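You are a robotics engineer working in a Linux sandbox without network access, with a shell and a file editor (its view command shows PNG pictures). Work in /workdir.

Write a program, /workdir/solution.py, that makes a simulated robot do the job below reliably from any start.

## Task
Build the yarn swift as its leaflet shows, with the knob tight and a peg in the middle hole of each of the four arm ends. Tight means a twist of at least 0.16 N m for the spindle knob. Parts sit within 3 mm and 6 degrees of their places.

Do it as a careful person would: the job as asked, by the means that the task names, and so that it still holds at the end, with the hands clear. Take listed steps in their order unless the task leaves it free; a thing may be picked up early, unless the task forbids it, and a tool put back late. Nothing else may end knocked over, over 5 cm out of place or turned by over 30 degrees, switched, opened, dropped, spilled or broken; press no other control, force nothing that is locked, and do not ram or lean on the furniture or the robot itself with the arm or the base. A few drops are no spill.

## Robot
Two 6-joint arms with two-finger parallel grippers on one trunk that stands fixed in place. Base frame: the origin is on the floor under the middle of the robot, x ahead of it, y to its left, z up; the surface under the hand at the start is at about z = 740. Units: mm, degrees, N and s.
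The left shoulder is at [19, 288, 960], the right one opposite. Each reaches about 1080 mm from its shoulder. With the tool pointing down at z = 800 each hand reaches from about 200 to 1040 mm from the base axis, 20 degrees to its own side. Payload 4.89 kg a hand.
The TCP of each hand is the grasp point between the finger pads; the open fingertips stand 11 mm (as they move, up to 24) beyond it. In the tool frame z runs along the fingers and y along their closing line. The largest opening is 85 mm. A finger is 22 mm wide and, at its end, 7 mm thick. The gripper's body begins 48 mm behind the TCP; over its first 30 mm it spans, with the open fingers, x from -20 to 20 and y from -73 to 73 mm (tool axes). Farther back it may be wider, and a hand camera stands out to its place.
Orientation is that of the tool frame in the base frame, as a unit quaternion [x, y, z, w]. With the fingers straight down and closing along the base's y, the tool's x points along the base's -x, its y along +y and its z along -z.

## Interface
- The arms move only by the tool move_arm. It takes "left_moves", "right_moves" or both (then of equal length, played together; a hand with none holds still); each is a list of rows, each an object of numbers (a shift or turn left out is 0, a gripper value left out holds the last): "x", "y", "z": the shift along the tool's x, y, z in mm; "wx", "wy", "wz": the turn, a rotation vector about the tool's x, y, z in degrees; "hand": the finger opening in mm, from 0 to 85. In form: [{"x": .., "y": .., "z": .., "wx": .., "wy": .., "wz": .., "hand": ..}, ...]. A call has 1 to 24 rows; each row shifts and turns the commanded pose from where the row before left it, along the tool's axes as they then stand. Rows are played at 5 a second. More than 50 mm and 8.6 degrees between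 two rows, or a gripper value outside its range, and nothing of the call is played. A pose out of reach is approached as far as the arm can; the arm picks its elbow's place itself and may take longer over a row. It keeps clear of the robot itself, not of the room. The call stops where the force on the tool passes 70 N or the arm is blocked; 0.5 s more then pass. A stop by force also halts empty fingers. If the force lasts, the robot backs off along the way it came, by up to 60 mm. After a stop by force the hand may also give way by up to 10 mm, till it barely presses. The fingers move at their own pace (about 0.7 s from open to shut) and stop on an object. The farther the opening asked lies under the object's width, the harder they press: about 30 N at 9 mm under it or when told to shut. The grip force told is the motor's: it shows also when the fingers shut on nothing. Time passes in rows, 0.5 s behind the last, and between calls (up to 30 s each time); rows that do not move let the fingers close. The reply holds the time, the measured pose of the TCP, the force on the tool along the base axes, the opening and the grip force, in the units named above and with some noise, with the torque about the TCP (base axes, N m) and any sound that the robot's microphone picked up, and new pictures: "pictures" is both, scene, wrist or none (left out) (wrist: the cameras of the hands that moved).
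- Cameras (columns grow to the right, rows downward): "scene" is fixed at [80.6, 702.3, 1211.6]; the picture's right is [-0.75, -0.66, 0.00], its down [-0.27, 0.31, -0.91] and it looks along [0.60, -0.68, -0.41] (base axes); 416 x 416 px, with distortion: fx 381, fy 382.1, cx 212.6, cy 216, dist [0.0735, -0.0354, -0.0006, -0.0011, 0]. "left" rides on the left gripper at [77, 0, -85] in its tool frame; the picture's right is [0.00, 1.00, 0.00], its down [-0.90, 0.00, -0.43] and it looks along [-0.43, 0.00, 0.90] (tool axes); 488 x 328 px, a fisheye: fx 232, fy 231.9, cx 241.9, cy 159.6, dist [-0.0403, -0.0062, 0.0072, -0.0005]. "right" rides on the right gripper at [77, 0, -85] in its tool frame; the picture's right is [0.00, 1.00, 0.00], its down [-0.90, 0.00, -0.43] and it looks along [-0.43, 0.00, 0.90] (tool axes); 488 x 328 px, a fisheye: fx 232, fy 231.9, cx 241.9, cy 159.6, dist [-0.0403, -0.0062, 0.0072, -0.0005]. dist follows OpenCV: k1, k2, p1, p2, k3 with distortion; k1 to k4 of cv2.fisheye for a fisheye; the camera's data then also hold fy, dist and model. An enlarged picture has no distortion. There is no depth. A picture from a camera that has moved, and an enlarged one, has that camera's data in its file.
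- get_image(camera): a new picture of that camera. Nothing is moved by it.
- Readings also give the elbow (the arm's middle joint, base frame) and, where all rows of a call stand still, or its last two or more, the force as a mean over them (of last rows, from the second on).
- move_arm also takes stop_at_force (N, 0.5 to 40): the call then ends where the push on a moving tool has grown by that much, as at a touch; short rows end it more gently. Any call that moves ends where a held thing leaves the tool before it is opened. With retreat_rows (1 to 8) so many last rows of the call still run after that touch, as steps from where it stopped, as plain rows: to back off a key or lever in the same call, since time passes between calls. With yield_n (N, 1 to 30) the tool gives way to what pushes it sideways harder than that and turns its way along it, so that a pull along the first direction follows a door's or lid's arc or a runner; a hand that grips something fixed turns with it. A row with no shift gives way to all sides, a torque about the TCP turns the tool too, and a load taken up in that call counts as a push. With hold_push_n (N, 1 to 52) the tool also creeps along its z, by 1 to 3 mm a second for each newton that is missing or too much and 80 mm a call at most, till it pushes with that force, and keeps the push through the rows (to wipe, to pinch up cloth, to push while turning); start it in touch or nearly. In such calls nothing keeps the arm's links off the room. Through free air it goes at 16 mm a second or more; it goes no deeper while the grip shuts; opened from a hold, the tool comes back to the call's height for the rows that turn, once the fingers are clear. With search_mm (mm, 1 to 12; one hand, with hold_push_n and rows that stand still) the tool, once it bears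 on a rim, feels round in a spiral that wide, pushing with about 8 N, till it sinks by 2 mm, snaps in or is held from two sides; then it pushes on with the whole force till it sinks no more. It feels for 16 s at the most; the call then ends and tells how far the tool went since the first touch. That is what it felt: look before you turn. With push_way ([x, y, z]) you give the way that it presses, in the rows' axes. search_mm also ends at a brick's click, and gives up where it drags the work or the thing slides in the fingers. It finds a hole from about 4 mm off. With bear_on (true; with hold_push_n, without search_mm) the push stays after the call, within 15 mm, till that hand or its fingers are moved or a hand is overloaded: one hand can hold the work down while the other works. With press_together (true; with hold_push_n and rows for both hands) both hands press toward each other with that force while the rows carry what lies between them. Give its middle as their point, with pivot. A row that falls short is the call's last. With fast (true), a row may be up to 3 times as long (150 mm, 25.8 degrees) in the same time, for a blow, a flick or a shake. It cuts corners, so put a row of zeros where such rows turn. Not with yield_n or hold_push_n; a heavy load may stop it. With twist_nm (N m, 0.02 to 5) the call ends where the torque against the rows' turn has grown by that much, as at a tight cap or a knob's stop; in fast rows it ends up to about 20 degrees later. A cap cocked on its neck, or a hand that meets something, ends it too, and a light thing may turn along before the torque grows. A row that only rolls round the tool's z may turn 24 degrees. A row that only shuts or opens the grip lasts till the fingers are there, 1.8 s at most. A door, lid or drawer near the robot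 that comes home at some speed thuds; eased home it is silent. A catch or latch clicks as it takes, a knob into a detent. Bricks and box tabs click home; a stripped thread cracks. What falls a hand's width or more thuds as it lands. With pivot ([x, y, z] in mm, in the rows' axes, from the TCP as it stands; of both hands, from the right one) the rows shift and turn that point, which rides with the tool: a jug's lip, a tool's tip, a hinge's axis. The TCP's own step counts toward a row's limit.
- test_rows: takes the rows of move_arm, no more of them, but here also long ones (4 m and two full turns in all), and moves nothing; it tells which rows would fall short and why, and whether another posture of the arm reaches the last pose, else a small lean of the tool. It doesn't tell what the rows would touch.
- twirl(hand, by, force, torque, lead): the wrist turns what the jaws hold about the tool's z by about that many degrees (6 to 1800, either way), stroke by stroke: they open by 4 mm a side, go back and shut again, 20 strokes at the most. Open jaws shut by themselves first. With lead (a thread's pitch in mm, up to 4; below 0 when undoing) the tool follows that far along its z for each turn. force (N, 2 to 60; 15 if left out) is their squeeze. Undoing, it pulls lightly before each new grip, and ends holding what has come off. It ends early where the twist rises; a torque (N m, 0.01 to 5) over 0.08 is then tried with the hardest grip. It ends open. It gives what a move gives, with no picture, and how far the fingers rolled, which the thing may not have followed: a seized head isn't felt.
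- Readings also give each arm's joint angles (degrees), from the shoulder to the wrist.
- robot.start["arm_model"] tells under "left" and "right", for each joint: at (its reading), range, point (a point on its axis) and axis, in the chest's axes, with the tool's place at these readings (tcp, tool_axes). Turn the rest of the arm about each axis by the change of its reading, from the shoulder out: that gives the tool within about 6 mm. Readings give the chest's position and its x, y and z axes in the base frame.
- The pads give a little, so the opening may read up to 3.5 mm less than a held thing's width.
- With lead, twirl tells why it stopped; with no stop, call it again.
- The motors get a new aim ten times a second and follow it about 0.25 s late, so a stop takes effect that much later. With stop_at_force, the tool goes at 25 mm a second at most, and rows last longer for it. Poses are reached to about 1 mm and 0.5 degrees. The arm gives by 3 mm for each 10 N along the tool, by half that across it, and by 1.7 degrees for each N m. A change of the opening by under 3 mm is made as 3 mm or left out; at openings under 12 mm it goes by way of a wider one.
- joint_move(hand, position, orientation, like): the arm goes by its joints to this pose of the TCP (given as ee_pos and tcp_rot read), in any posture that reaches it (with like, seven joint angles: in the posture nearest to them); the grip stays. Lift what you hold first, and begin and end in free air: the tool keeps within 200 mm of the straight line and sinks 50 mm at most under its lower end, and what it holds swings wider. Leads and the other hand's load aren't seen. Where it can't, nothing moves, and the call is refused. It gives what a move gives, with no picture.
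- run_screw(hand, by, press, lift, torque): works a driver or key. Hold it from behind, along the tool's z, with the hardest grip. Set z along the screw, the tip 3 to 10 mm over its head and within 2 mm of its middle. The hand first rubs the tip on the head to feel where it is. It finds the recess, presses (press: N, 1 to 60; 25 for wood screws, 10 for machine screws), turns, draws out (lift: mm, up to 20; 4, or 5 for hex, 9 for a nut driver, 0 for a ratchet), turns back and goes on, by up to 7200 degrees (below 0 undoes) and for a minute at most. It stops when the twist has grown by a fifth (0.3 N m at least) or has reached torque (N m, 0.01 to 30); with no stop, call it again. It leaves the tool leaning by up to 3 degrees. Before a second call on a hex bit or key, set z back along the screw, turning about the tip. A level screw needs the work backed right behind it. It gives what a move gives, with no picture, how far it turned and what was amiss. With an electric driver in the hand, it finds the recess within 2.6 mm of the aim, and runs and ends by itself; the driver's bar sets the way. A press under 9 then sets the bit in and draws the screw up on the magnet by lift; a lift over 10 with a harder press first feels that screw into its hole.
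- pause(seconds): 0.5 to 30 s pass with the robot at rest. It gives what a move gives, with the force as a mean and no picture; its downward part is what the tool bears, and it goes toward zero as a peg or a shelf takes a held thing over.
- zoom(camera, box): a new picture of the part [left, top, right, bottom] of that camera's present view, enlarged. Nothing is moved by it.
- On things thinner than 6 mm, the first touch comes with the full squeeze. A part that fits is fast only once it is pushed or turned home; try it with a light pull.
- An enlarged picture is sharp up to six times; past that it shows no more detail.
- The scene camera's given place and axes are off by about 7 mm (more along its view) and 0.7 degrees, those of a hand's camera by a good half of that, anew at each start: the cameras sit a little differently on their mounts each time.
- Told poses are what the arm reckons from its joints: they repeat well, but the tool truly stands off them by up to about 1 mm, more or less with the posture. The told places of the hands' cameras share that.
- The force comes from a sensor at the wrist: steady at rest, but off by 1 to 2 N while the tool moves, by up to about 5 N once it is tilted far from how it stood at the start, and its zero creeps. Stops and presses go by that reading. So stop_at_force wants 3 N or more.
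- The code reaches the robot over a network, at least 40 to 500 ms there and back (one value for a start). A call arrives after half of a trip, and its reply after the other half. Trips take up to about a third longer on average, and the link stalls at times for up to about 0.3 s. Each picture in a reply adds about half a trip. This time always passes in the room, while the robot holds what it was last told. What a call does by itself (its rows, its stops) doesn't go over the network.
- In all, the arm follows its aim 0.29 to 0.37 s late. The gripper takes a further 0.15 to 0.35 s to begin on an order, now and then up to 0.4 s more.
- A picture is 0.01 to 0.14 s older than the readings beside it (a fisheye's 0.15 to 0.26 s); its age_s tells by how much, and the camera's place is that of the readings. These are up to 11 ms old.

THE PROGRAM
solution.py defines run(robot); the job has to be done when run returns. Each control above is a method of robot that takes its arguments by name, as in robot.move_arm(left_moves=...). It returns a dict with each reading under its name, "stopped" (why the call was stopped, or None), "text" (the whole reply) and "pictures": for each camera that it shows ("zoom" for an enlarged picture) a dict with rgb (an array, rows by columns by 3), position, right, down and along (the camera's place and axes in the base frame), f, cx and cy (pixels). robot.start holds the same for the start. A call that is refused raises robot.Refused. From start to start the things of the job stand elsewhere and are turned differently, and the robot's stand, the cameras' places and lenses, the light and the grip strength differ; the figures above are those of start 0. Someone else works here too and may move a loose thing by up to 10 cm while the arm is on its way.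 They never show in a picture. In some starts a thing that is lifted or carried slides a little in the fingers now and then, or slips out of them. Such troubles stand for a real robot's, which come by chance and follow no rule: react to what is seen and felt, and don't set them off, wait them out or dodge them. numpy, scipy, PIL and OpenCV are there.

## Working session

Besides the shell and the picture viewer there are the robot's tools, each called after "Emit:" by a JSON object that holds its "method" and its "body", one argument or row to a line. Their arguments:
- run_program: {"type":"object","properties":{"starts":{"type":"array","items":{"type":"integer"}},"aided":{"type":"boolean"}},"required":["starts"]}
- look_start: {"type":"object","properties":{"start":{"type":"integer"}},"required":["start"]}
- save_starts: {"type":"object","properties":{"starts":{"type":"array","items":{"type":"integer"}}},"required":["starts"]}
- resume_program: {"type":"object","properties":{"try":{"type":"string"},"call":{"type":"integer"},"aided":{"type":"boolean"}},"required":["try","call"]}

Start 0 reads:
clock: 0.0
left_ee_pos: [545.6, 129.1, 1011.3]
left_tcp_rot: [0.0, 1.0, 0.0, 0.001]
left_contact_force: [0.0, 0.0, 0.0]
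left_moment: [0.0, 0.0, 0.0]
left_width: 85.2
left_gripper_force: 0.1
left_joint angles: [17.2, 10.6, 0.0, 98.0, 108.6, 90.0, 17.3]
left_elbow: [132.0, 390.0, 1378.0]
right_ee_pos: [506.1, -328.3, 1061.8]
right_tcp_rot: [0.001, 1.0, -0.003, 0.002]
right_contact_force: [0.0, 0.0, 0.0]
right_moment: [0.0, 0.0, 0.0]
right_width: 85.2
right_gripper_force: 0.1
right_joint angles: [-5.3, -6.7, 0.0, 108.3, 101.8, 90.3, -5.3]
right_elbow: [11.1, -408.0, 1381.8]
chest position: [-0.0, -0.1, 960.2]
chest axes: [[1.0, 0.0, 0.0], [0.0, 1.0, 0.0], [0.0, 0.0, 1.0]]
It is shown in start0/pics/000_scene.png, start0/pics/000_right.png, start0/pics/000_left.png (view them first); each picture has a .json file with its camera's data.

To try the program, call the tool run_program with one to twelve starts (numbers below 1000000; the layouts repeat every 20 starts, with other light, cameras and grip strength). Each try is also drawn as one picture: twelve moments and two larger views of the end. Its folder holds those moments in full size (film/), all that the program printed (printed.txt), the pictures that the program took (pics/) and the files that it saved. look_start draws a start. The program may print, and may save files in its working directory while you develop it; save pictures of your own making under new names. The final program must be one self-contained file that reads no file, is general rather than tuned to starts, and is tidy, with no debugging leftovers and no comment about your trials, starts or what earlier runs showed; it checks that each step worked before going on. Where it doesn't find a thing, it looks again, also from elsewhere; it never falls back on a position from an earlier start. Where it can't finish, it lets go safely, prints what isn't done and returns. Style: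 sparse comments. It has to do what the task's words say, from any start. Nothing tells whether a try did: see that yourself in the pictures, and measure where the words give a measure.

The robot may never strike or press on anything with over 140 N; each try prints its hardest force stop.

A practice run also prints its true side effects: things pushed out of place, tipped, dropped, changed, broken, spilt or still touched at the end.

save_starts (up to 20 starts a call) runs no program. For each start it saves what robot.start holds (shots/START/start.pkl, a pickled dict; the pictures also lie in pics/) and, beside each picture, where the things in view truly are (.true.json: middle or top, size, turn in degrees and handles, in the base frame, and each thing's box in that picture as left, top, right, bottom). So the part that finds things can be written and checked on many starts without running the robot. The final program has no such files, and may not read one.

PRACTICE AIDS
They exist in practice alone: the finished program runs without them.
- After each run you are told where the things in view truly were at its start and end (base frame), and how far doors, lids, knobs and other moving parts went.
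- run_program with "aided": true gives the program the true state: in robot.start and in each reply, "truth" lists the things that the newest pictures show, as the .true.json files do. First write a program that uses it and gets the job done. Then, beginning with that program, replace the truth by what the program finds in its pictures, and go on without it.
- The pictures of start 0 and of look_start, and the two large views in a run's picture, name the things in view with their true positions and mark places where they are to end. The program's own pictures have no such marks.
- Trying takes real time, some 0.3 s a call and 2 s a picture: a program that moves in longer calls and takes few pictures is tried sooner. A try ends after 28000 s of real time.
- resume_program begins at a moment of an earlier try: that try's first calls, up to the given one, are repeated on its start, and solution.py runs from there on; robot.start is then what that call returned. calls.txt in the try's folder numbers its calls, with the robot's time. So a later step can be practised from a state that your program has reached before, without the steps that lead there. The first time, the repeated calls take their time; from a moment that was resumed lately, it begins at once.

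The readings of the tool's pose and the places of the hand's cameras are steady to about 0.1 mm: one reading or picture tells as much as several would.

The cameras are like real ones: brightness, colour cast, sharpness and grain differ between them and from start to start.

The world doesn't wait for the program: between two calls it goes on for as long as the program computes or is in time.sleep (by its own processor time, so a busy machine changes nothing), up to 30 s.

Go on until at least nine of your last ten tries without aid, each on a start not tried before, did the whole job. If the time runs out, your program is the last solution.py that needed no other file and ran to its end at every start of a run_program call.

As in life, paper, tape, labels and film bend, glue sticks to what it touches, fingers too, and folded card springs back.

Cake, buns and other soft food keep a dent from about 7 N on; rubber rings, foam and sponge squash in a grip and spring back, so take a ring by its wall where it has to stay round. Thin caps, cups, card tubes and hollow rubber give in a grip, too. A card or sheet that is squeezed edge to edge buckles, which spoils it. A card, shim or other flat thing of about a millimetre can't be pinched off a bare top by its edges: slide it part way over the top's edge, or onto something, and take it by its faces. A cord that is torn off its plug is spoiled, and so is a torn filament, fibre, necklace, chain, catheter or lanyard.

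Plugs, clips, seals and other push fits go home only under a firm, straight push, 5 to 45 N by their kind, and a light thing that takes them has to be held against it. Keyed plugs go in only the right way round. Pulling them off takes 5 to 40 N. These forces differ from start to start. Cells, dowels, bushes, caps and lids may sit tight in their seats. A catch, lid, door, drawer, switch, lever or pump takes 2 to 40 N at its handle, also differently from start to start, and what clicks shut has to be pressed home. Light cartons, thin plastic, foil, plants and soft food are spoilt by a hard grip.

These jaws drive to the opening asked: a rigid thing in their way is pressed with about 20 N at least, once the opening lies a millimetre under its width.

```bash
cd /workdir; ls -laR . | head -50; cat start0/pics/*.json; nproc; free -g; python3 -V; pip list 2>/dev/null
```

```text
.:
total 16
drwxr-xr-x  4 agent agent 4096 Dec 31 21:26 .
drwxr-xr-x 22 root  root  4096 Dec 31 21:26 ..
drwxr-xr-x  2 agent agent 4096 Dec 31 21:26 pics
drwxr-xr-x  3 agent agent 4096 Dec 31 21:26 start0

./pics:
total 8
drwxr-xr-x 2 agent agent 4096 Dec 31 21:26 .
drwxr-xr-x 4 agent agent 4096 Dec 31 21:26 ..

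./start0:
total 12
drwxr-xr-x 3 agent agent 4096 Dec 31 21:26 .
drwxr-xr-x 4 agent agent 4096 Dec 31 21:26 ..
drwxr-xr-x 2 agent agent 4096 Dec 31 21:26 pics

./start0/pics:
total 776
drwxr-xr-x 2 agent agent   4096 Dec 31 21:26 .
drwxr-xr-x 3 agent agent   4096 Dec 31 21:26 ..
-rw-r--r-- 1 agent agent    270 Jan  1  1970 000_left.json
-rw-r--r-- 1 agent agent 256718 Jan  1  1970 000_left.png
-rw-r--r-- 1 agent agent    273 Jan  1  1970 000_right.json
-rw-r--r-- 1 agent agent 250054 Jan  1  1970 000_right.png
-rw-r--r-- 1 agent agent    271 Jan  1  1970 000_scene.json
-rw-r--r-- 1 agent agent 261500 Jan  1  1970 000_scene.png
{"position": [469.2, 128.8, 1095.5], "right": [-0.0001, 1.0, -0.0011], "down": [0.902, 0.0006, 0.4316], "along": [0.4316, -0.001, -0.902], "f": 232.0, "cx": 241.9, "cy": 159.6, "fy": 231.9, "dist": [-0.0403, -0.0062, 0.0072, -0.0005], "model": "fisheye", "age_s": 0.181}{"position": [428.7, -327.3, 1147.0], "right": [0.0017, 1.0, -0.0052], "down": [0.9009, 0.0007, 0.4341], "along": [0.4341, -0.0054, -0.9009], "f": 232.0, "cx": 241.9, "cy": 159.6, "fy": 231.9, "dist": [-0.0403, -0.0062, 0.0072, -0.0005], "model": "fisheye", "age_s": 0.192}{"position": [80.6, 702.3, 1211.6], "right": [-0.75, -0.6614, 0.0], "down": [-0.274, 0.3107, -0.9102], "along": [0.602, -0.6827, -0.4142], "f": 381.0, "cx": 212.6, "cy": 216.0, "fy": 382.1, "dist": [0.0735, -0.0354, -0.0006, -0.0011, 0], "model": "radial", "age_s": 0.04}2
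               total        used        free      shared  buff/cache   available
Mem:               3           0           3           0           0           3
Swap:              0           0           0
Python 3.13.15
```

View /workdir/start0/pics/000_scene.png

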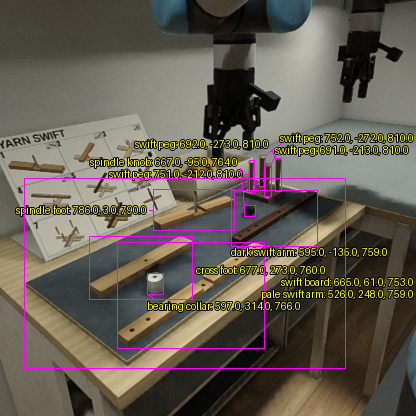

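View /workdir/start0/pics/000_right.png

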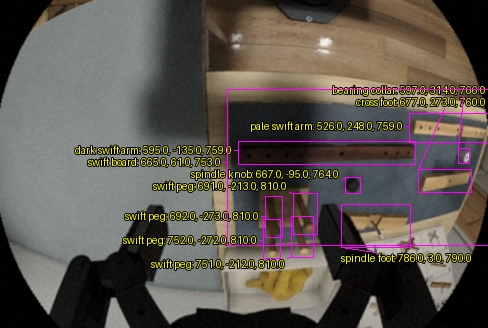

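View /workdir/start0/pics/000_left.png

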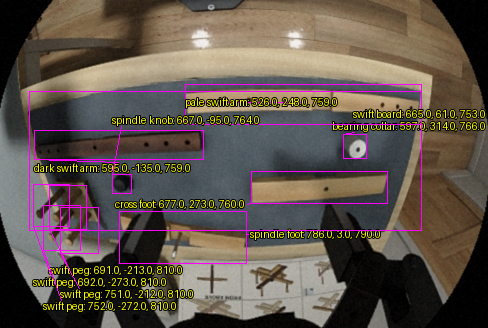

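Emit:
{"method": "save_starts", "body": {
  "starts": [0,1,2,3,4,5,6,7,8,9,10,11,12,13,14,15,16,17,18,19]
}}

```text
shots/0: start.pkl, pics/000_scene.true.json, pics/000_right.true.json, pics/000_left.true.json
shots/1: start.pkl, pics/000_scene.true.json, pics/000_right.true.json, pics/000_left.true.json
shots/2: start.pkl, pics/000_scene.true.json, pics/000_right.true.json, pics/000_left.true.json
shots/3: start.pkl, pics/000_scene.true.json, pics/000_right.true.json, pics/000_left.true.json
shots/4: start.pkl, pics/000_scene.true.json, pics/000_right.true.json, pics/000_left.true.json
shots/5: start.pkl, pics/000_scene.true.json, pics/000_right.true.json, pics/000_left.true.json
shots/6: start.pkl, pics/000_scene.true.json, pics/000_right.true.json, pics/000_left.true.json
shots/7: start.pkl, pics/000_scene.true.json, pics/000_right.true.json, pics/000_left.true.json
shots/8: start.pkl, pics/000_scene.true.json, pics/000_right.true.json, pics/000_left.true.json
shots/9: start.pkl, pics/000_scene.true.json, pics/000_right.true.json, pics/000_left.true.json
shots/10: start.pkl, pics/000_scene.true.json, pics/000_right.true.json, pics/000_left.true.json
shots/11: start.pkl, pics/000_scene.true.json, pics/000_right.true.json, pics/000_left.true.json
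shots/12: start.pkl, pics/000_scene.true.json, pics/000_right.true.json, pics/000_left.true.json
shots/13: start.pkl, pics/000_scene.true.json, pics/000_right.true.json, pics/000_left.true.json
shots/14: start.pkl, pics/000_scene.true.json, pics/000_right.true.json, pics/000_left.true.json
shots/15: start.pkl, pics/000_scene.true.json, pics/000_right.true.json, pics/000_left.true.json
shots/16: start.pkl, pics/000_scene.true.json, pics/000_right.true.json, pics/000_left.true.json
shots/17: start.pkl, pics/000_scene.true.json, pics/000_right.true.json, pics/000_left.true.json
shots/18: start.pkl, pics/000_scene.true.json, pics/000_right.true.json, pics/000_left.true.json
shots/19: start.pkl, pics/000_scene.true.json, pics/000_right.true.json, pics/000_left.true.json
```

```bash
cd /workdir; ls -R shots | head -40; cat shots/0/pics/*scene.true.json; python3 -c "
import pickle
d=pickle.load(open('shots/0/start.pkl','rb'))
for k,v in d.items():
    if k=='pictures':
        for c,p in v.items(): print(c,{a:(b if a!='rgb' else b.shape) for a,b in p.items()})
    else: print(k,v)
"; python3 -c "import cv2,scipy,numpy,PIL;print(cv2.__version__,scipy.__version__,numpy.__version__,PIL.__version__)"; python3 -c "import matplotlib"; which gcc
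```

```text
shots:
0
1
10
11
12
13
14
15
16
17
18
19
2
3
4
5
6
7
8
9

shots/0:
pics
start.pkl

shots/0/pics:
000_left.json
000_left.png
000_left.true.json
000_right.json
000_right.png
000_right.true.json
000_scene.json
000_scene.png
000_scene.true.json

shots/1:
pics
start.pkl
{"time_s": 0.0, "things": [{"name": "spindle foot", "centre": [786.0, 3.0, 790.0], "size": [260.0, 40.0, 78.0], "yaw": 80.0, "tilt": 0, "foot_top_z": [751.0, 829.0], "box": [153, 189, 234, 230]}, {"name": "cross foot", "centre": [677.0, 273.0, 760.0], "size": [260.0, 40.0, 18.0], "yaw": 92.0, "tilt": 0, "foot_top_z": [751.0, 769.0], "box": [89, 236, 192, 299]}, {"name": "bearing collar", "centre": [597.0, 314.0, 766.0], "size": [32.0, 32.0, 30.0], "yaw": 39.0, "tilt": 0, "foot_top_z": [751.0, 781.0], "box": [147, 273, 163, 294]}, {"name": "pale swift arm", "centre": [526.0, 248.0, 759.0], "size": [400.0, 30.0, 16.0], "yaw": -89.0, "tilt": 0, "foot_top_z": [751.0, 767.0], "box": [117, 242, 264, 348]}, {"name": "dark swift arm", "centre": [595.0, -135.0, 759.0], "size": [400.0, 30.0, 16.0], "yaw": -89.0, "tilt": 0, "foot_top_z": [751.0, 767.0], "box": [231, 190, 317, 246]}, {"name": "swift peg", "centre": [691.0, -213.0, 810.0], "size": [19.0, 19.0, 115.0], "yaw": -89.0, "tilt": 0, "foot_top_z": [753.0, 868.0], "box": [264, 163, 271, 196]}, {"name": "swift peg", "centre": [692.0, -273.0, 810.0], "size": [19.0, 19.0, 115.0], "yaw": -89.0, "tilt": 0, "foot_top_z": [753.0, 868.0], "box": [275, 158, 281, 191]}, {"name": "swift peg", "centre": [751.0, -212.0, 810.0], "size": [19.0, 19.0, 115.0], "yaw": -89.0, "tilt": 0, "foot_top_z": [753.0, 868.0], "box": [249, 160, 254, 192]}, {"name": "swift peg", "centre": [752.0, -272.0, 810.0], "size": [19.0, 19.0, 115.0], "yaw": -89.0, "tilt": 0, "foot_top_z": [753.0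, 868.0], "box": [259, 155, 265, 186]}, {"name": "spindle knob", "centre": [667.0, -95.0, 764.0], "size": [32.0, 32.0, 26.0], "yaw": -16.0, "tilt": 0, "foot_top_z": [751.0, 777.0], "box": [244, 205, 255, 216]}, {"name": "swift board", "centre": [665.0, 61.0, 753.0], "size": [820.0, 340.0, 27.0], "yaw": -89.0, "tilt": 0, "foot_top_z": [740.0, 767.0], "box": [24, 178, 345, 368]}]}stopped None
text clock: 0.0
left_ee_pos: [545.6, 129.1, 1011.3]
left_tcp_rot: [0.0, 1.0, 0.0, 0.001]
left_contact_force: [0.0, 0.0, 0.0]
left_moment: [0.0, 0.0, 0.0]
left_width: 85.2
left_gripper_force: 0.1
left_joint angles: [17.2, 10.6, 0.0, 98.0, 108.6, 90.0, 17.3]
left_elbow: [132.0, 390.0, 1378.0]
right_ee_pos: [506.1, -328.3, 1061.8]
right_tcp_rot: [0.001, 1.0, -0.003, 0.002]
right_contact_force: [0.0, 0.0, 0.0]
right_moment: [0.0, 0.0, 0.0]
right_width: 85.2
right_gripper_force: 0.1
right_joint angles: [-5.3, -6.7, 0.0, 108.3, 101.8, 90.3, -5.3]
right_elbow: [11.1, -408.0, 1381.8]
chest position: [-0.0, -0.1, 960.2]
chest axes: [[1.0, 0.0, 0.0], [0.0, 1.0, 0.0], [0.0, 0.0, 1.0]]
clock 0.0
left_ee_pos [545.6, 129.1, 1011.3]
left_tcp_rot [0.0, 1.0, 0.0, 0.001]
left_contact_force [0.0, 0.0, 0.0]
left_moment [0.0, 0.0, 0.0]
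left_width 85.2
left_gripper_force 0.1
left_joint angles [17.2, 10.6, 0.0, 98.0, 108.6, 90.0, 17.3]
left_elbow [132.0, 390.0, 1378.0]
right_ee_pos [506.1, -328.3, 1061.8]
right_tcp_rot [0.001, 1.0, -0.003, 0.002]
right_contact_force [0.0, 0.0, 0.0]
right_moment [0.0, 0.0, 0.0]
right_width 85.2
right_gripper_force 0.1
right_joint angles [-5.3, -6.7, 0.0, 108.3, 101.8, 90.3, -5.3]
right_elbow [11.1, -408.0, 1381.8]
chest position [-0.0, -0.1, 960.2]
chest axes [[1.0, 0.0, 0.0], [0.0, 1.0, 0.0], [0.0, 0.0, 1.0]]
scene {'position': array([  80.6,  702.3, 1211.6]), 'right': array([-0.75  , -0.6614,  0.    ]), 'down': array([-0.274 ,  0.3107, -0.9102]), 'along': array([ 0.602 , -0.6827, -0.4142]), 'f': 381.0, 'cx': 212.6, 'cy': 216.0, 'fy': 382.1, 'dist': array([ 0.0735, -0.0354, -0.0006, -0.0011,  0.    ]), 'model': 'radial', 'age_s': 0.04, 'rgb': (416, 416, 3)}
right {'position': array([ 428.7, -327.3, 1147. ]), 'right': array([ 0.0017,  1.    , -0.0052]), 'down': array([9.009e-01, 7.000e-04, 4.341e-01]), 'along': array([ 0.4341, -0.0054, -0.9009]), 'f': 232.0, 'cx': 241.9, 'cy': 159.6, 'fy': 231.9, 'dist': array([-0.0403, -0.0062,  0.0072, -0.0005]), 'model': 'fisheye', 'age_s': 0.192, 'rgb': (328, 488, 3)}
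left {'position': array([ 469.2,  128.8, 1095.5]), 'right': array([-1.0e-04,  1.0e+00, -1.1e-03]), 'down': array([9.020e-01, 6.000e-04, 4.316e-01]), 'along': array([ 0.4316, -0.001 , -0.902 ]), 'f': 232.0, 'cx': 241.9, 'cy': 159.6, 'fy': 231.9, 'dist': array([-0.0403, -0.0062,  0.0072, -0.0005]), 'model': 'fisheye', 'age_s': 0.181, 'rgb': (328, 488, 3)}
arm_model {'left': {'at': [17.22, 10.58, 0.0, 97.96, 108.63, 89.98, 17.26], 'range': [[-170.0, 170.0], [-95.0, 112.0], [0.0, 0.0], [2.0, 164.0], [-66.0, 273.0], [-170.0, 170.0], [-175.0, 175.0]], 'point': [[60.0, 420.0, 0.0], [19.1, 288.2, 0.0], [19.1, 288.2, 0.0], [132.4, 390.2, 417.8], [487.4, 280.2, 293.2], [449.8, 158.9, 293.2], [545.5, 129.2, 193.3]], 'axis': [[0.0, 0.0, -1.0], [0.2961, 0.9552, 0.0], [0.0, 0.0, 0.0], [0.2961, 0.9552, 0.0], [-0.2961, -0.9552, 0.0], [0.9552, -0.2961, 0.0017], [-0.0016, 0.0008, 1.0]], 'slides': [False, False, False, False, False, False, False], 'tcp': [545.7, 129.1, 51.3], 'tool_axes': [[-1.0, -0.0007, -0.0016], [-0.0007, 1.0, -0.0008], [0.0016, -0.0008, -1.0]]}, 'right': {'at': [-5.33, -6.7, 0.0, 108.25, 101.82, 90.26, -5.27], 'range': [[-170.0, 170.0], [-95.0, 112.0], [0.0, 0.0], [2.0, 164.0], [-66.0, 273.0], [-170.0, 170.0], [-175.0, 175.0]], 'point': [[60.0, -420.0, 0.0], [72.8, -282.6, 0.0], [72.8, -282.6, 0.0], [11.3, -408.4, 422.1], [393.7, -444.1, 343.6], [405.5, -317.6, 343.6], [505.5, -327.4, 244.0]], 'axis': [[0.0, 0.0, 1.0], [0.0929, 0.9957, 0.0], [0.0, 0.0, 0.0], [0.0929, 0.9957, 0.0], [-0.0929, -0.9957, 0.0], [-0.9957, 0.0929, -0.0046], [0.0041, -0.0049, -1.0]], 'slides': [False, False, False, False, False, False, False], 'tcp': [506.1, -328.1, 102.0], 'tool_axes': [[-1.0, 0.0011, -0.0041], [0.0011, 1.0, -0.0049], [0.0041, -0.0049, -1.0]]}}
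4.12.0 1.16.1 2.3.5 12.3.0Traceback (most recent call last):
  File "<string>", line 1, in <module>
    import matplotlib
ModuleNotFoundError: No module named 'matplotlib'
which: no gcc in (/usr/local/sbin:/usr/local/bin:/usr/sbin:/usr/bin:/sbin:/bin)
```

```bash
cd /workdir; python3 -c "
import json,pickle
for s in range(20):
    t=json.load(open(f'shots/{s}/pics/000_scene.true.json'))['things']
    d=pickle.load(open(f'shots/{s}/start.pkl','rb'))
    print(s, d['left_ee_pos'], d['right_ee_pos'], d['scene']['position'] if 'scene' in d else d['pictures']['scene']['position'], d['chest position'], d['chest axes'][0])
    for x in t: print('   ',x['name'],x['centre'],x['size'],x['yaw'],x['foot_top_z'])
" > layouts.txt; head -100 layouts.txt; grep -v '^ ' layouts.txt
python3 -c "
import cv2,numpy as np
for c in ['scene','left','right']:
    ims=[cv2.imread(f'shots/{s}/pics/000_{c}.png') for s in range(20)]
    print([i.shape for i in ims])
"
```

```text
0 [545.6, 129.1, 1011.3] [506.1, -328.3, 1061.8] [  80.6  702.3 1211.6] [-0.0, -0.1, 960.2] [1.0, 0.0, 0.0]
    spindle foot [786.0, 3.0, 790.0] [260.0, 40.0, 78.0] 80.0 [751.0, 829.0]
    cross foot [677.0, 273.0, 760.0] [260.0, 40.0, 18.0] 92.0 [751.0, 769.0]
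    bearing collar [597.0, 314.0, 766.0] [32.0, 32.0, 30.0] 39.0 [751.0, 781.0]
    pale swift arm [526.0, 248.0, 759.0] [400.0, 30.0, 16.0] -89.0 [751.0, 767.0]
    dark swift arm [595.0, -135.0, 759.0] [400.0, 30.0, 16.0] -89.0 [751.0, 767.0]
    swift peg [691.0, -213.0, 810.0] [19.0, 19.0, 115.0] -89.0 [753.0, 868.0]
    swift peg [692.0, -273.0, 810.0] [19.0, 19.0, 115.0] -89.0 [753.0, 868.0]
    swift peg [751.0, -212.0, 810.0] [19.0, 19.0, 115.0] -89.0 [753.0, 868.0]
    swift peg [752.0, -272.0, 810.0] [19.0, 19.0, 115.0] -89.0 [753.0, 868.0]
    spindle knob [667.0, -95.0, 764.0] [32.0, 32.0, 26.0] -16.0 [751.0, 777.0]
    swift board [665.0, 61.0, 753.0] [820.0, 340.0, 27.0] -89.0 [740.0, 767.0]
1 [543.3, 137.1, 1032.7] [530.8, -352.2, 1092.4] [ 226.6  707.5 1182.5] [0.1, -0.1, 960.1] [1.0, 0.0004, 0.0]
    spindle foot [887.0, -127.0, 790.0] [260.0, 40.0, 78.0] 89.0 [751.0, 829.0]
    cross foot [851.0, 212.0, 760.0] [260.0, 40.0, 18.0] -86.0 [751.0, 769.0]
    bearing collar [732.0, 284.0, 766.0] [32.0, 32.0, 30.0] -125.0 [751.0, 781.0]
    pale swift arm [625.0, 200.0, 759.0] [400.0, 30.0, 16.0] -90.0 [751.0, 767.0]
    dark swift arm [683.0, -185.0, 759.0] [400.0, 30.0, 16.0] -90.0 [751.0, 767.0]
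    swift peg [777.0, -266.0, 810.0] [19.0, 19.0, 115.0] -90.0 [753.0, 868.0]
    swift peg [776.0, -326.0, 810.0] [19.0, 19.0, 115.0] -90.0 [753.0, 868.0]
    swift peg [837.0, -266.0, 810.0] [19.0, 19.0, 115.0] -90.0 [753.0, 868.0]
    swift peg [836.0, -326.0, 810.0] [19.0, 19.0, 115.0] -90.0 [753.0, 868.0]
    spindle knob [748.0, -137.0, 764.0] [32.0, 32.0, 26.0] 74.0 [751.0, 777.0]
    swift board [759.0, 9.0, 753.0] [820.0, 340.0, 27.0] -90.0 [740.0, 767.0]
2 [531.5, 178.3, 1090.3] [538.5, -267.1, 1014.7] [  56.1 -476.3 1272.5] [0.2, -0.1, 960.2] [1.0, 0.0, 0.0]
    spindle foot [802.0, -34.0, 790.0] [260.0, 40.0, 78.0] 86.0 [751.0, 829.0]
    cross foot [655.0, 480.0, 760.0] [260.0, 40.0, 18.0] -118.0 [751.0, 769.0]
    bearing collar [778.0, 370.0, 766.0] [32.0, 32.0, 30.0] -100.0 [751.0, 781.0]
    pale swift arm [521.0, 350.0, 759.0] [400.0, 30.0, 16.0] -91.0 [751.0, 767.0]
    dark swift arm [577.0, -36.0, 759.0] [400.0, 30.0, 16.0] -91.0 [751.0, 767.0]
    swift peg [670.0, -117.0, 810.0] [19.0, 19.0, 115.0] -91.0 [753.0, 868.0]
    swift peg [670.0, -177.0, 810.0] [19.0, 19.0, 115.0] -91.0 [753.0, 868.0]
    swift peg [730.0, -118.0, 810.0] [19.0, 19.0, 115.0] -91.0 [753.0, 868.0]
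    swift peg [729.0, -178.0, 810.0] [19.0, 19.0, 115.0] -91.0 [753.0, 868.0]
    spindle knob [632.0, 23.0, 764.0] [32.0, 32.0, 26.0] -90.0 [751.0, 777.0]
    swift board [654.0, 158.0, 753.0] [820.0, 340.0, 27.0] -91.0 [740.0, 767.0]
3 [582.2, 144.5, 1032.6] [588.1, -393.2, 1047.1] [   6.5  674.6 1158.5] [-0.1, 0.1, 959.9] [1.0, 0.0004, 0.0]
    spindle foot [747.0, -21.0, 790.0] [260.0, 40.0, 78.0] 65.0 [751.0, 829.0]
    cross foot [747.0, 302.0, 760.0] [260.0, 40.0, 18.0] 86.0 [751.0, 769.0]
    bearing collar [609.0, 251.0, 766.0] [32.0, 32.0, 30.0] -84.0 [751.0, 781.0]
    pale swift arm [513.0, 192.0, 759.0] [400.0, 30.0, 16.0] -90.0 [751.0, 767.0]
    dark swift arm [562.0, -2.0, 759.0] [400.0, 30.0, 16.0] -91.0 [751.0, 767.0]
    swift peg [668.0, -273.0, 810.0] [19.0, 19.0, 115.0] -90.0 [753.0, 868.0]
    swift peg [668.0, -333.0, 810.0] [19.0, 19.0, 115.0] -90.0 [753.0, 868.0]
    swift peg [728.0, -273.0, 810.0] [19.0, 19.0, 115.0] -90.0 [753.0, 868.0]
    swift peg [728.0, -333.0, 810.0] [19.0, 19.0, 115.0] -90.0 [753.0, 868.0]
    spindle knob [639.0, -147.0, 764.0] [32.0, 32.0, 26.0] 119.0 [751.0, 777.0]
    swift board [648.0, 2.0, 753.0] [820.0, 340.0, 27.0] -90.0 [740.0, 767.0]
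    swift leaflet [968.0, 153.0, 873.0] [420.0, 193.0, 265.0] -90.0 [740.0, 1005.0]
4 [699.5, 291.7, 1006.5] [665.6, -377.9, 1048.9] [ 203.7 -686.5 1074.1] [0.1, -0.1, 959.9] [1.0, 0.0004, 0.0]
    spindle foot [883.0, 69.0, 790.0] [260.0, 40.0, 78.0] -77.0 [751.0, 829.0]
    cross foot [791.0, 358.0, 760.0] [260.0, 40.0, 18.0] -93.0 [751.0, 769.0]
    bearing collar [894.0, 313.0, 766.0] [32.0, 32.0, 30.0] -43.0 [751.0, 781.0]
    pale swift arm [634.0, 254.0, 759.0] [400.0, 30.0, 16.0] -91.0 [751.0, 767.0]
    dark swift arm [691.0, -132.0, 759.0] [400.0, 30.0, 16.0] -91.0 [751.0, 767.0]
    swift peg [784.0, -213.0, 810.0] [19.0, 19.0, 115.0] -91.0 [753.0, 868.0]
    swift peg [784.0, -273.0, 810.0] [19.0, 19.0, 115.0] -91.0 [753.0, 868.0]
    swift peg [844.0, -213.0, 810.0] [19.0, 19.0, 115.0] -91.0 [753.0, 868.0]
    swift peg [844.0, -273.0, 810.0] [19.0, 19.0, 115.0] -91.0 [753.0, 868.0]
    spindle knob [748.0, -118.0, 764.0] [32.0, 32.0, 26.0] 88.0 [751.0, 777.0]
    swift board [767.0, 63.0, 753.0] [820.0, 340.0, 27.0] -91.0 [740.0, 767.0]
    swift leaflet [1076.0, 157.0, 873.0] [420.0, 193.0, 265.0] -91.0 [740.0, 1005.0]
5 [650.4, 376.1, 1009.7] [670.6, -212.4, 1004.6] [  16.4  838.  1070.3] [0.0, -0.0, 960.2] [1.0, 0.0, 0.0]
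    spindle foot [670.0, 237.0, 790.0] [260.0, 40.0, 78.0] 5.0 [751.0, 829.0]
    cross foot [645.0, 415.0, 760.0] [260.0, 40.0, 18.0] -90.0 [751.0, 769.0]
    bearing collar [583.0, 481.0, 766.0] [32.0, 32.0, 30.0] 72.0 [751.0, 781.0]
    pale swift arm [475.0, 350.0, 759.0] [400.0, 30.0, 16.0] -90.0 [751.0, 767.0]
    dark swift arm [536.0, -35.0, 759.0] [400.0, 30.0, 16.0] -90.0 [751.0, 767.0]
    swift peg [630.0, -115.0, 810.0] [19.0, 19.0, 115.0] -90.0 [753.0, 868.0]
    swift peg [630.0, -175.0, 810.0] [19.0, 19.0, 115.0] -90.0 [753.0, 868.0]
    swift peg [690.0, -115.0, 810.0] [19.0, 19.0, 115.0] -90.0 [753.0, 868.0]
    swift peg [690.0, -175.0, 810.0] [19.0, 19.0, 115.0] -90.0 [753.0, 868.0]
    spindle knob [590.0, -33.0, 764.0] [32.0, 32.0, 26.0] -35.0 [751.0, 777.0]
    swift leaflet [925.0, 264.0, 873.0] [420.0, 193.0, 265.0] -92.0 [740.0, 1005.0]
    swift board [610.0, 160.0, 753.0] [820.0, 340.0, 27.0] -90.0 [740.0, 767.0]
0 [545.6, 129.1, 1011.3] [506.1, -328.3, 1061.8] [  80.6  702.3 1211.6] [-0.0, -0.1, 960.2] [1.0, 0.0, 0.0]
1 [543.3, 137.1, 1032.7] [530.8, -352.2, 1092.4] [ 226.6  707.5 1182.5] [0.1, -0.1, 960.1] [1.0, 0.0004, 0.0]
2 [531.5, 178.3, 1090.3] [538.5, -267.1, 1014.7] [  56.1 -476.3 1272.5] [0.2, -0.1, 960.2] [1.0, 0.0, 0.0]
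3 [582.2, 144.5, 1032.6] [588.1, -393.2, 1047.1] [   6.5  674.6 1158.5] [-0.1, 0.1, 959.9] [1.0, 0.0004, 0.0]
4 [699.5, 291.7, 1006.5] [665.6, -377.9, 1048.9] [ 203.7 -686.5 1074.1] [0.1, -0.1, 959.9] [1.0, 0.0004, 0.0]
5 [650.4, 376.1, 1009.7] [670.6, -212.4, 1004.6] [  16.4  838.  1070.3] [0.0, -0.0, 960.2] [1.0, 0.0, 0.0]
[(416, 416, 3), (416, 416, 3), (416, 416, 3), (416, 416, 3), (416, 416, 3), (416, 416, 3), (416, 416, 3), (416, 416, 3), (416, 416, 3), (416, 416, 3), (416, 416, 3), (416, 416, 3), (416, 416, 3), (416, 416, 3), (416, 416, 3), (416, 416, 3), (416, 416, 3), (416, 416, 3), (416, 416, 3), (416, 416, 3)]
[(328, 488, 3), (328, 488, 3), (328, 488, 3), (328, 488, 3), (328, 488, 3), (328, 488, 3), (328, 488, 3), (328, 488, 3), (328, 488, 3), (328, 488, 3), (328, 488, 3), (328, 488, 3), (328, 488, 3), (328, 488, 3), (328, 488, 3), (328, 488, 3), (328, 488, 3), (328, 488, 3), (328, 488, 3), (328, 488, 3)]
[(328, 488, 3), (328, 488, 3), (328, 488, 3), (328, 488, 3), (328, 488, 3), (328, 488, 3), (328, 488, 3), (328, 488, 3), (328, 488, 3), (328, 488, 3), (328, 488, 3), (328, 488, 3), (328, 488, 3), (328, 488, 3), (328, 488, 3), (328, 488, 3), (328, 488, 3), (328, 488, 3), (328, 488, 3), (328, 488, 3)]Traceback (most recent call last):
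  File "<string>", line 7, in <module>
    for x in t: print('   ',x['name'],x['centre'],x['size'],x['yaw'],x['foot_top_z'])
                                                  ~^^^^^^^^
KeyError: 'size'
```

```bash
cd /workdir; python3 -c "
import json,pickle
for s in range(20):
    t={}
    for c in ['scene','left','right']:
        for x in json.load(open(f'shots/{s}/pics/000_{c}.true.json'))['things']:
            t[(x['name'],tuple(x.get('centre',x.get('top',[]))))]=x
    d=pickle.load(open(f'shots/{s}/start.pkl','rb'))
    print(s, d['left_ee_pos'], d['right_ee_pos'], d['pictures']['scene']['position'])
    o=''
    for x in t.values():
        if 'size' not in x: o+=' ??'+str(x); continue
        o+=' | %s %d,%d y%d'%(x['name'].replace('swift ',''),x['centre'][0],x['centre'][1],x['yaw'])
        if s==0 and x['name']=='swift board': o+=str(x['size'])
    print(o)
" > layouts.txt; cat layouts.txt
python3 -c "
import cv2,numpy as np
for c in ['scene']:
    ims=[cv2.imread(f'shots/{s}/pics/000_{c}.png') for s in range(20)]
    m=np.vstack([np.hstack(ims[i*5:i*5+5]) for i in range(4)])
    cv2.imwrite('m_'+c+'.png',m)
for c in ['left','right']:
    ims=[cv2.imread(f'shots/{s}/pics/000_{c}.png') for s in range(20)]
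    m=np.vstack([np.hstack(ims[i*4:i*4+4]) for i in range(5)])
    cv2.imwrite('m_'+c+'.png',m)
"
```

```text
0 [545.6, 129.1, 1011.3] [506.1, -328.3, 1061.8] [  80.6  702.3 1211.6]
 | spindle foot 786,3 y80 | cross foot 677,273 y92 | bearing collar 597,314 y39 | pale arm 526,248 y-89 | dark arm 595,-135 y-89 | peg 691,-213 y-89 | peg 692,-273 y-89 | peg 751,-212 y-89 | peg 752,-272 y-89 | spindle knob 667,-95 y-16 | board 665,61 y-89[820.0, 340.0, 27.0]
1 [543.3, 137.1, 1032.7] [530.8, -352.2, 1092.4] [ 226.6  707.5 1182.5]
 | spindle foot 887,-127 y89 | cross foot 851,212 y-86 | bearing collar 732,284 y-125 | pale arm 625,200 y-90 | dark arm 683,-185 y-90 | peg 777,-266 y-90 | peg 776,-326 y-90 | peg 837,-266 y-90 | peg 836,-326 y-90 | spindle knob 748,-137 y74 | board 759,9 y-90
2 [531.5, 178.3, 1090.3] [538.5, -267.1, 1014.7] [  56.1 -476.3 1272.5]
 | spindle foot 802,-34 y86 | cross foot 655,480 y-118 | bearing collar 778,370 y-100 | pale arm 521,350 y-91 | dark arm 577,-36 y-91 | peg 670,-117 y-91 | peg 670,-177 y-91 | peg 730,-118 y-91 | peg 729,-178 y-91 | spindle knob 632,23 y-90 | board 654,158 y-91
3 [582.2, 144.5, 1032.6] [588.1, -393.2, 1047.1] [   6.5  674.6 1158.5]
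 | spindle foot 747,-21 y65 | cross foot 747,302 y86 | bearing collar 609,251 y-84 | pale arm 513,192 y-90 | dark arm 562,-2 y-91 | peg 668,-273 y-90 | peg 668,-333 y-90 | peg 728,-273 y-90 | peg 728,-333 y-90 | spindle knob 639,-147 y119 | board 648,2 y-90 | leaflet 968,153 y-90
4 [699.5, 291.7, 1006.5] [665.6, -377.9, 1048.9] [ 203.7 -686.5 1074.1]
 | spindle foot 883,69 y-77 | cross foot 791,358 y-93 | bearing collar 894,313 y-43 | pale arm 634,254 y-91 | dark arm 691,-132 y-91 | peg 784,-213 y-91 | peg 784,-273 y-91 | peg 844,-213 y-91 | peg 844,-273 y-91 | spindle knob 748,-118 y88 | board 767,63 y-91 | leaflet 1076,157 y-91
5 [650.4, 376.1, 1009.7] [670.6, -212.4, 1004.6] [  16.4  838.  1070.3]
 | spindle foot 670,237 y5 | cross foot 645,415 y-90 | bearing collar 583,481 y72 | pale arm 475,350 y-90 | dark arm 536,-35 y-90 | peg 630,-115 y-90 | peg 630,-175 y-90 | peg 690,-115 y-90 | peg 690,-175 y-90 | spindle knob 590,-33 y-35 | leaflet 925,264 y-92 | board 610,160 y-90 ??{'name': 'yellow baby jumper', 'centre': [922.0, -109.0, 769.0], 'corners': [[833.0, -151.0, 749.0], [992.0, -219.0, 749.0], [1016.0, -128.0, 750.0], [894.0, -29.0, 746.0]], 'top_z': 834.0, 'own_corners': [[881.0, -38.0, 746.0], [988.0, -220.0, 749.0], [973.0, -80.0, 748.0], [965.0, -81.0, 745.0]], 'lies_open': 0.21, 'neck': [959.0, -52.0, 759.0], 'box': [238, 212, 329, 276]} | finishing basket 925,-125 y-90
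6 [532.5, 175.6, 1074.1] [683.3, -275.3, 1000.4] [ 126.1  798.2 1060. ]
 | spindle foot 721,81 y-130 | cross foot 699,395 y-154 | bearing collar 712,261 y-55 | pale arm 525,250 y-90 | dark arm 586,-135 y-90 | peg 680,-215 y-90 | peg 680,-275 y-90 | peg 740,-215 y-90 | peg 740,-275 y-90 | spindle knob 636,-125 y-98 ??{'name': 'yellow baby jumper', 'centre': [972.0, -209.0, 769.0], 'corners': [[883.0, -251.0, 749.0], [1042.0, -319.0, 749.0], [1066.0, -228.0, 750.0], [944.0, -129.0, 746.0]], 'top_z': 834.0, 'own_corners': [[931.0, -138.0, 746.0], [1038.0, -320.0, 749.0], [1023.0, -180.0, 748.0], [1015.0, -181.0, 745.0]], 'lies_open': 0.21, 'neck': [1009.0, -152.0, 759.0], 'box': [226, 230, 316, 286]} | board 660,60 y-90 | finishing basket 975,-225 y-90
7 [519.3, 209.6, 1044.4] [654.0, -209.6, 1018.1] [ 117.4 -493.1 1191.6]
 | spindle foot 867,166 y94 | cross foot 770,414 y94 | bearing collar 708,436 y-170 | pale arm 615,295 y-88 | dark arm 687,-88 y-88 | peg 783,-165 y-88 | peg 785,-225 y-88 | peg 843,-164 y-88 | peg 845,-224 y-88 | spindle knob 768,-67 y115 | board 756,109 y-88
8 [652.1, 333.2, 1096.8] [631.0, -345.6, 1053.9] [  64.6  700.1 1185.8]
 | spindle foot 826,63 y122 | cross foot 822,410 y-56 | bearing collar 686,377 y-31 | pale arm 619,295 y-89 | dark arm 689,-88 y-89 | peg 784,-166 y-89 | peg 786,-226 y-89 | peg 844,-165 y-89 | peg 846,-225 y-89 | spindle knob 768,-91 y-89 | board 758,108 y-89
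9 [584.6, 319.5, 1097.4] [624.8, -204.7, 992.1] [ 566.6  901.  1292. ]
 | spindle foot 905,171 y-83 | cross foot 794,412 y12 | bearing collar 798,307 y-149 | pale arm 632,303 y-90 | dark arm 690,-83 y-90 | peg 784,-164 y-90 | peg 783,-224 y-90 | peg 844,-164 y-90 | peg 843,-224 y-90 | spindle knob 765,-56 y142 | board 766,112 y-90
10 [532.4, 175.6, 1089.1] [564.7, -300.2, 1066.8] [ 144.5 -709.1 1179.6]
 | spindle foot 715,-30 y-94 | cross foot 711,299 y-104 | bearing collar 573,268 y87 | pale arm 520,190 y-89 | dark arm 590,-194 y-89 | peg 686,-271 y-89 | peg 687,-331 y-89 | peg 746,-270 y-89 | peg 747,-330 y-89 | spindle knob 669,-197 y-89 | board 659,3 y-89
11 [514.2, 223.7, 1098.3] [636.8, -350.1, 999.0] [ 259.9 -717.  1095.1]
 | spindle foot 802,38 y70 | cross foot 760,346 y-104 | bearing collar 660,318 y-74 | pale arm 575,250 y-90 | dark arm 636,-135 y-90 | peg 730,-215 y-90 | peg 730,-275 y-90 | peg 790,-215 y-90 | peg 790,-275 y-90 | spindle knob 718,-162 y136 | board 710,60 y-90
12 [586.2, 231.1, 1031.3] [370.0, -635.2, 1043.5] [ -21.2  666.5 1311.9]
 | spindle foot 798,50 y-45 | cross foot 801,348 y-75 | bearing collar 707,336 y-59 | pale arm 613,240 y-90 | dark arm 675,-145 y-90 | peg 769,-225 y-90 | peg 769,-285 y-90 | peg 829,-225 y-90 | peg 829,-285 y-90 | spindle knob 724,-97 y-166 | board 748,50 y-90
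13 [611.8, 107.2, 1017.6] [611.7, -422.5, 1056.0] [  125.1 -1166.5  1203.2]
 | spindle foot 716,84 y-98 | cross foot 642,215 y-91 | bearing collar 585,277 y-85 | pale arm 470,154 y-91 | dark arm 523,-232 y-91 | peg 616,-314 y-91 | peg 615,-374 y-91 | peg 676,-315 y-91 | peg 675,-375 y-91 | spindle knob 587,-218 y13 | board 602,-39 y-91 | leaflet 916,130 y-89 ??{'name': 'yellow baby jumper', 'centre': [922.0, -309.0, 769.0], 'corners': [[833.0, -351.0, 749.0], [992.0, -419.0, 749.0], [1016.0, -328.0, 750.0], [894.0, -229.0, 746.0]], 'top_z': 834.0, 'own_corners': [[881.0, -238.0, 746.0], [988.0, -420.0, 749.0], [973.0, -280.0, 748.0], [965.0, -281.0, 745.0]], 'lies_open': 0.21, 'neck': [959.0, -252.0, 759.0], 'box': [244, 218, 325, 272]} | finishing basket 925,-325 y-90
14 [665.3, 218.5, 1061.3] [494.5, -264.8, 1062.0] [ 131.   734.5 1163.2]
 | spindle foot 911,19 y-86 | cross foot 843,315 y80 | bearing collar 740,322 y-89 | pale arm 629,295 y-89 | dark arm 695,-90 y-89 | peg 790,-168 y-89 | peg 790,-228 y-89 | peg 850,-168 y-89 | peg 850,-228 y-89 | spindle knob 774,-94 y-89 | board 766,106 y-89
15 [698.2, 398.6, 1003.0] [639.4, -145.9, 1001.5] [ 228.4  884.8 1207.6]
 | spindle foot 755,170 y-43 | cross foot 731,424 y-88 | bearing collar 652,366 y103 | pale arm 564,353 y-88 | dark arm 638,-29 y-88 | peg 735,-106 y-88 | peg 737,-166 y-88 | peg 795,-104 y-88 | peg 797,-164 y-88 | spindle knob 717,-32 y-88 | board 705,168 y-88 | leaflet 1022,305 y-92 ??{'name': 'yellow baby jumper', 'centre': [1022.0, -109.0, 769.0], 'corners': [[933.0, -151.0, 749.0], [1092.0, -219.0, 749.0], [1116.0, -128.0, 750.0], [994.0, -29.0, 746.0]], 'top_z': 834.0, 'own_corners': [[981.0, -38.0, 746.0], [1088.0, -220.0, 749.0], [1073.0, -80.0, 748.0], [1065.0, -81.0, 745.0]], 'lies_open': 0.21, 'neck':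 [1059.0, -52.0, 759.0], 'box': [212, 268, 293, 308]}
16 [534.1, 169.7, 1051.4] [570.0, -315.3, 993.4] [ 198.  -652.4 1284.2]
 | spindle foot 703,18 y-70 | cross foot 656,354 y-93 | bearing collar 779,295 y-140 | pale arm 521,234 y-89 | dark arm 588,-150 y-89 | peg 684,-229 y-89 | peg 684,-289 y-89 | peg 744,-228 y-89 | peg 744,-288 y-89 | spindle knob 664,-173 y-74 | board 659,46 y-89
17 [549.6, 106.2, 1059.6] [577.2, -384.5, 1029.4] [ 106.8 1054.4 1349.3]
 | spindle foot 774,-12 y101 | cross foot 770,269 y110 | bearing collar 634,315 y-177 | pale arm 514,199 y-90 | dark arm 578,-186 y-90 | peg 672,-265 y-90 | peg 673,-325 y-90 | peg 732,-265 y-90 | peg 733,-325 y-90 | spindle knob 657,-190 y-90 | board 650,10 y-90
18 [583.2, 280.3, 1092.4] [516.2, -218.2, 1063.9] [  85.8 -550.7 1209.5]
 | spindle foot 724,83 y-120 | cross foot 690,365 y-91 | bearing collar 758,366 y41 | pale arm 518,304 y-91 | dark arm 570,-82 y-91 | peg 663,-164 y-91 | peg 661,-224 y-91 | peg 723,-166 y-91 | peg 721,-226 y-91 | spindle knob 661,-106 y-81 | board 649,111 y-91
19 [540.1, 149.6, 1079.3] [606.2, -343.2, 1102.1] [ 310.3  888.1 1075.6]
 | spindle foot 670,169 y-100 | cross foot 618,389 y-19 | bearing collar 507,261 y25 | pale arm 440,78 y-88 | dark arm 531,-152 y-88 | peg 627,-229 y-88 | peg 629,-289 y-88 | peg 687,-227 y-88 | peg 689,-287 y-88 | spindle knob 590,-154 y-54 | board 599,46 y-88 | leaflet 909,198 y-93
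```

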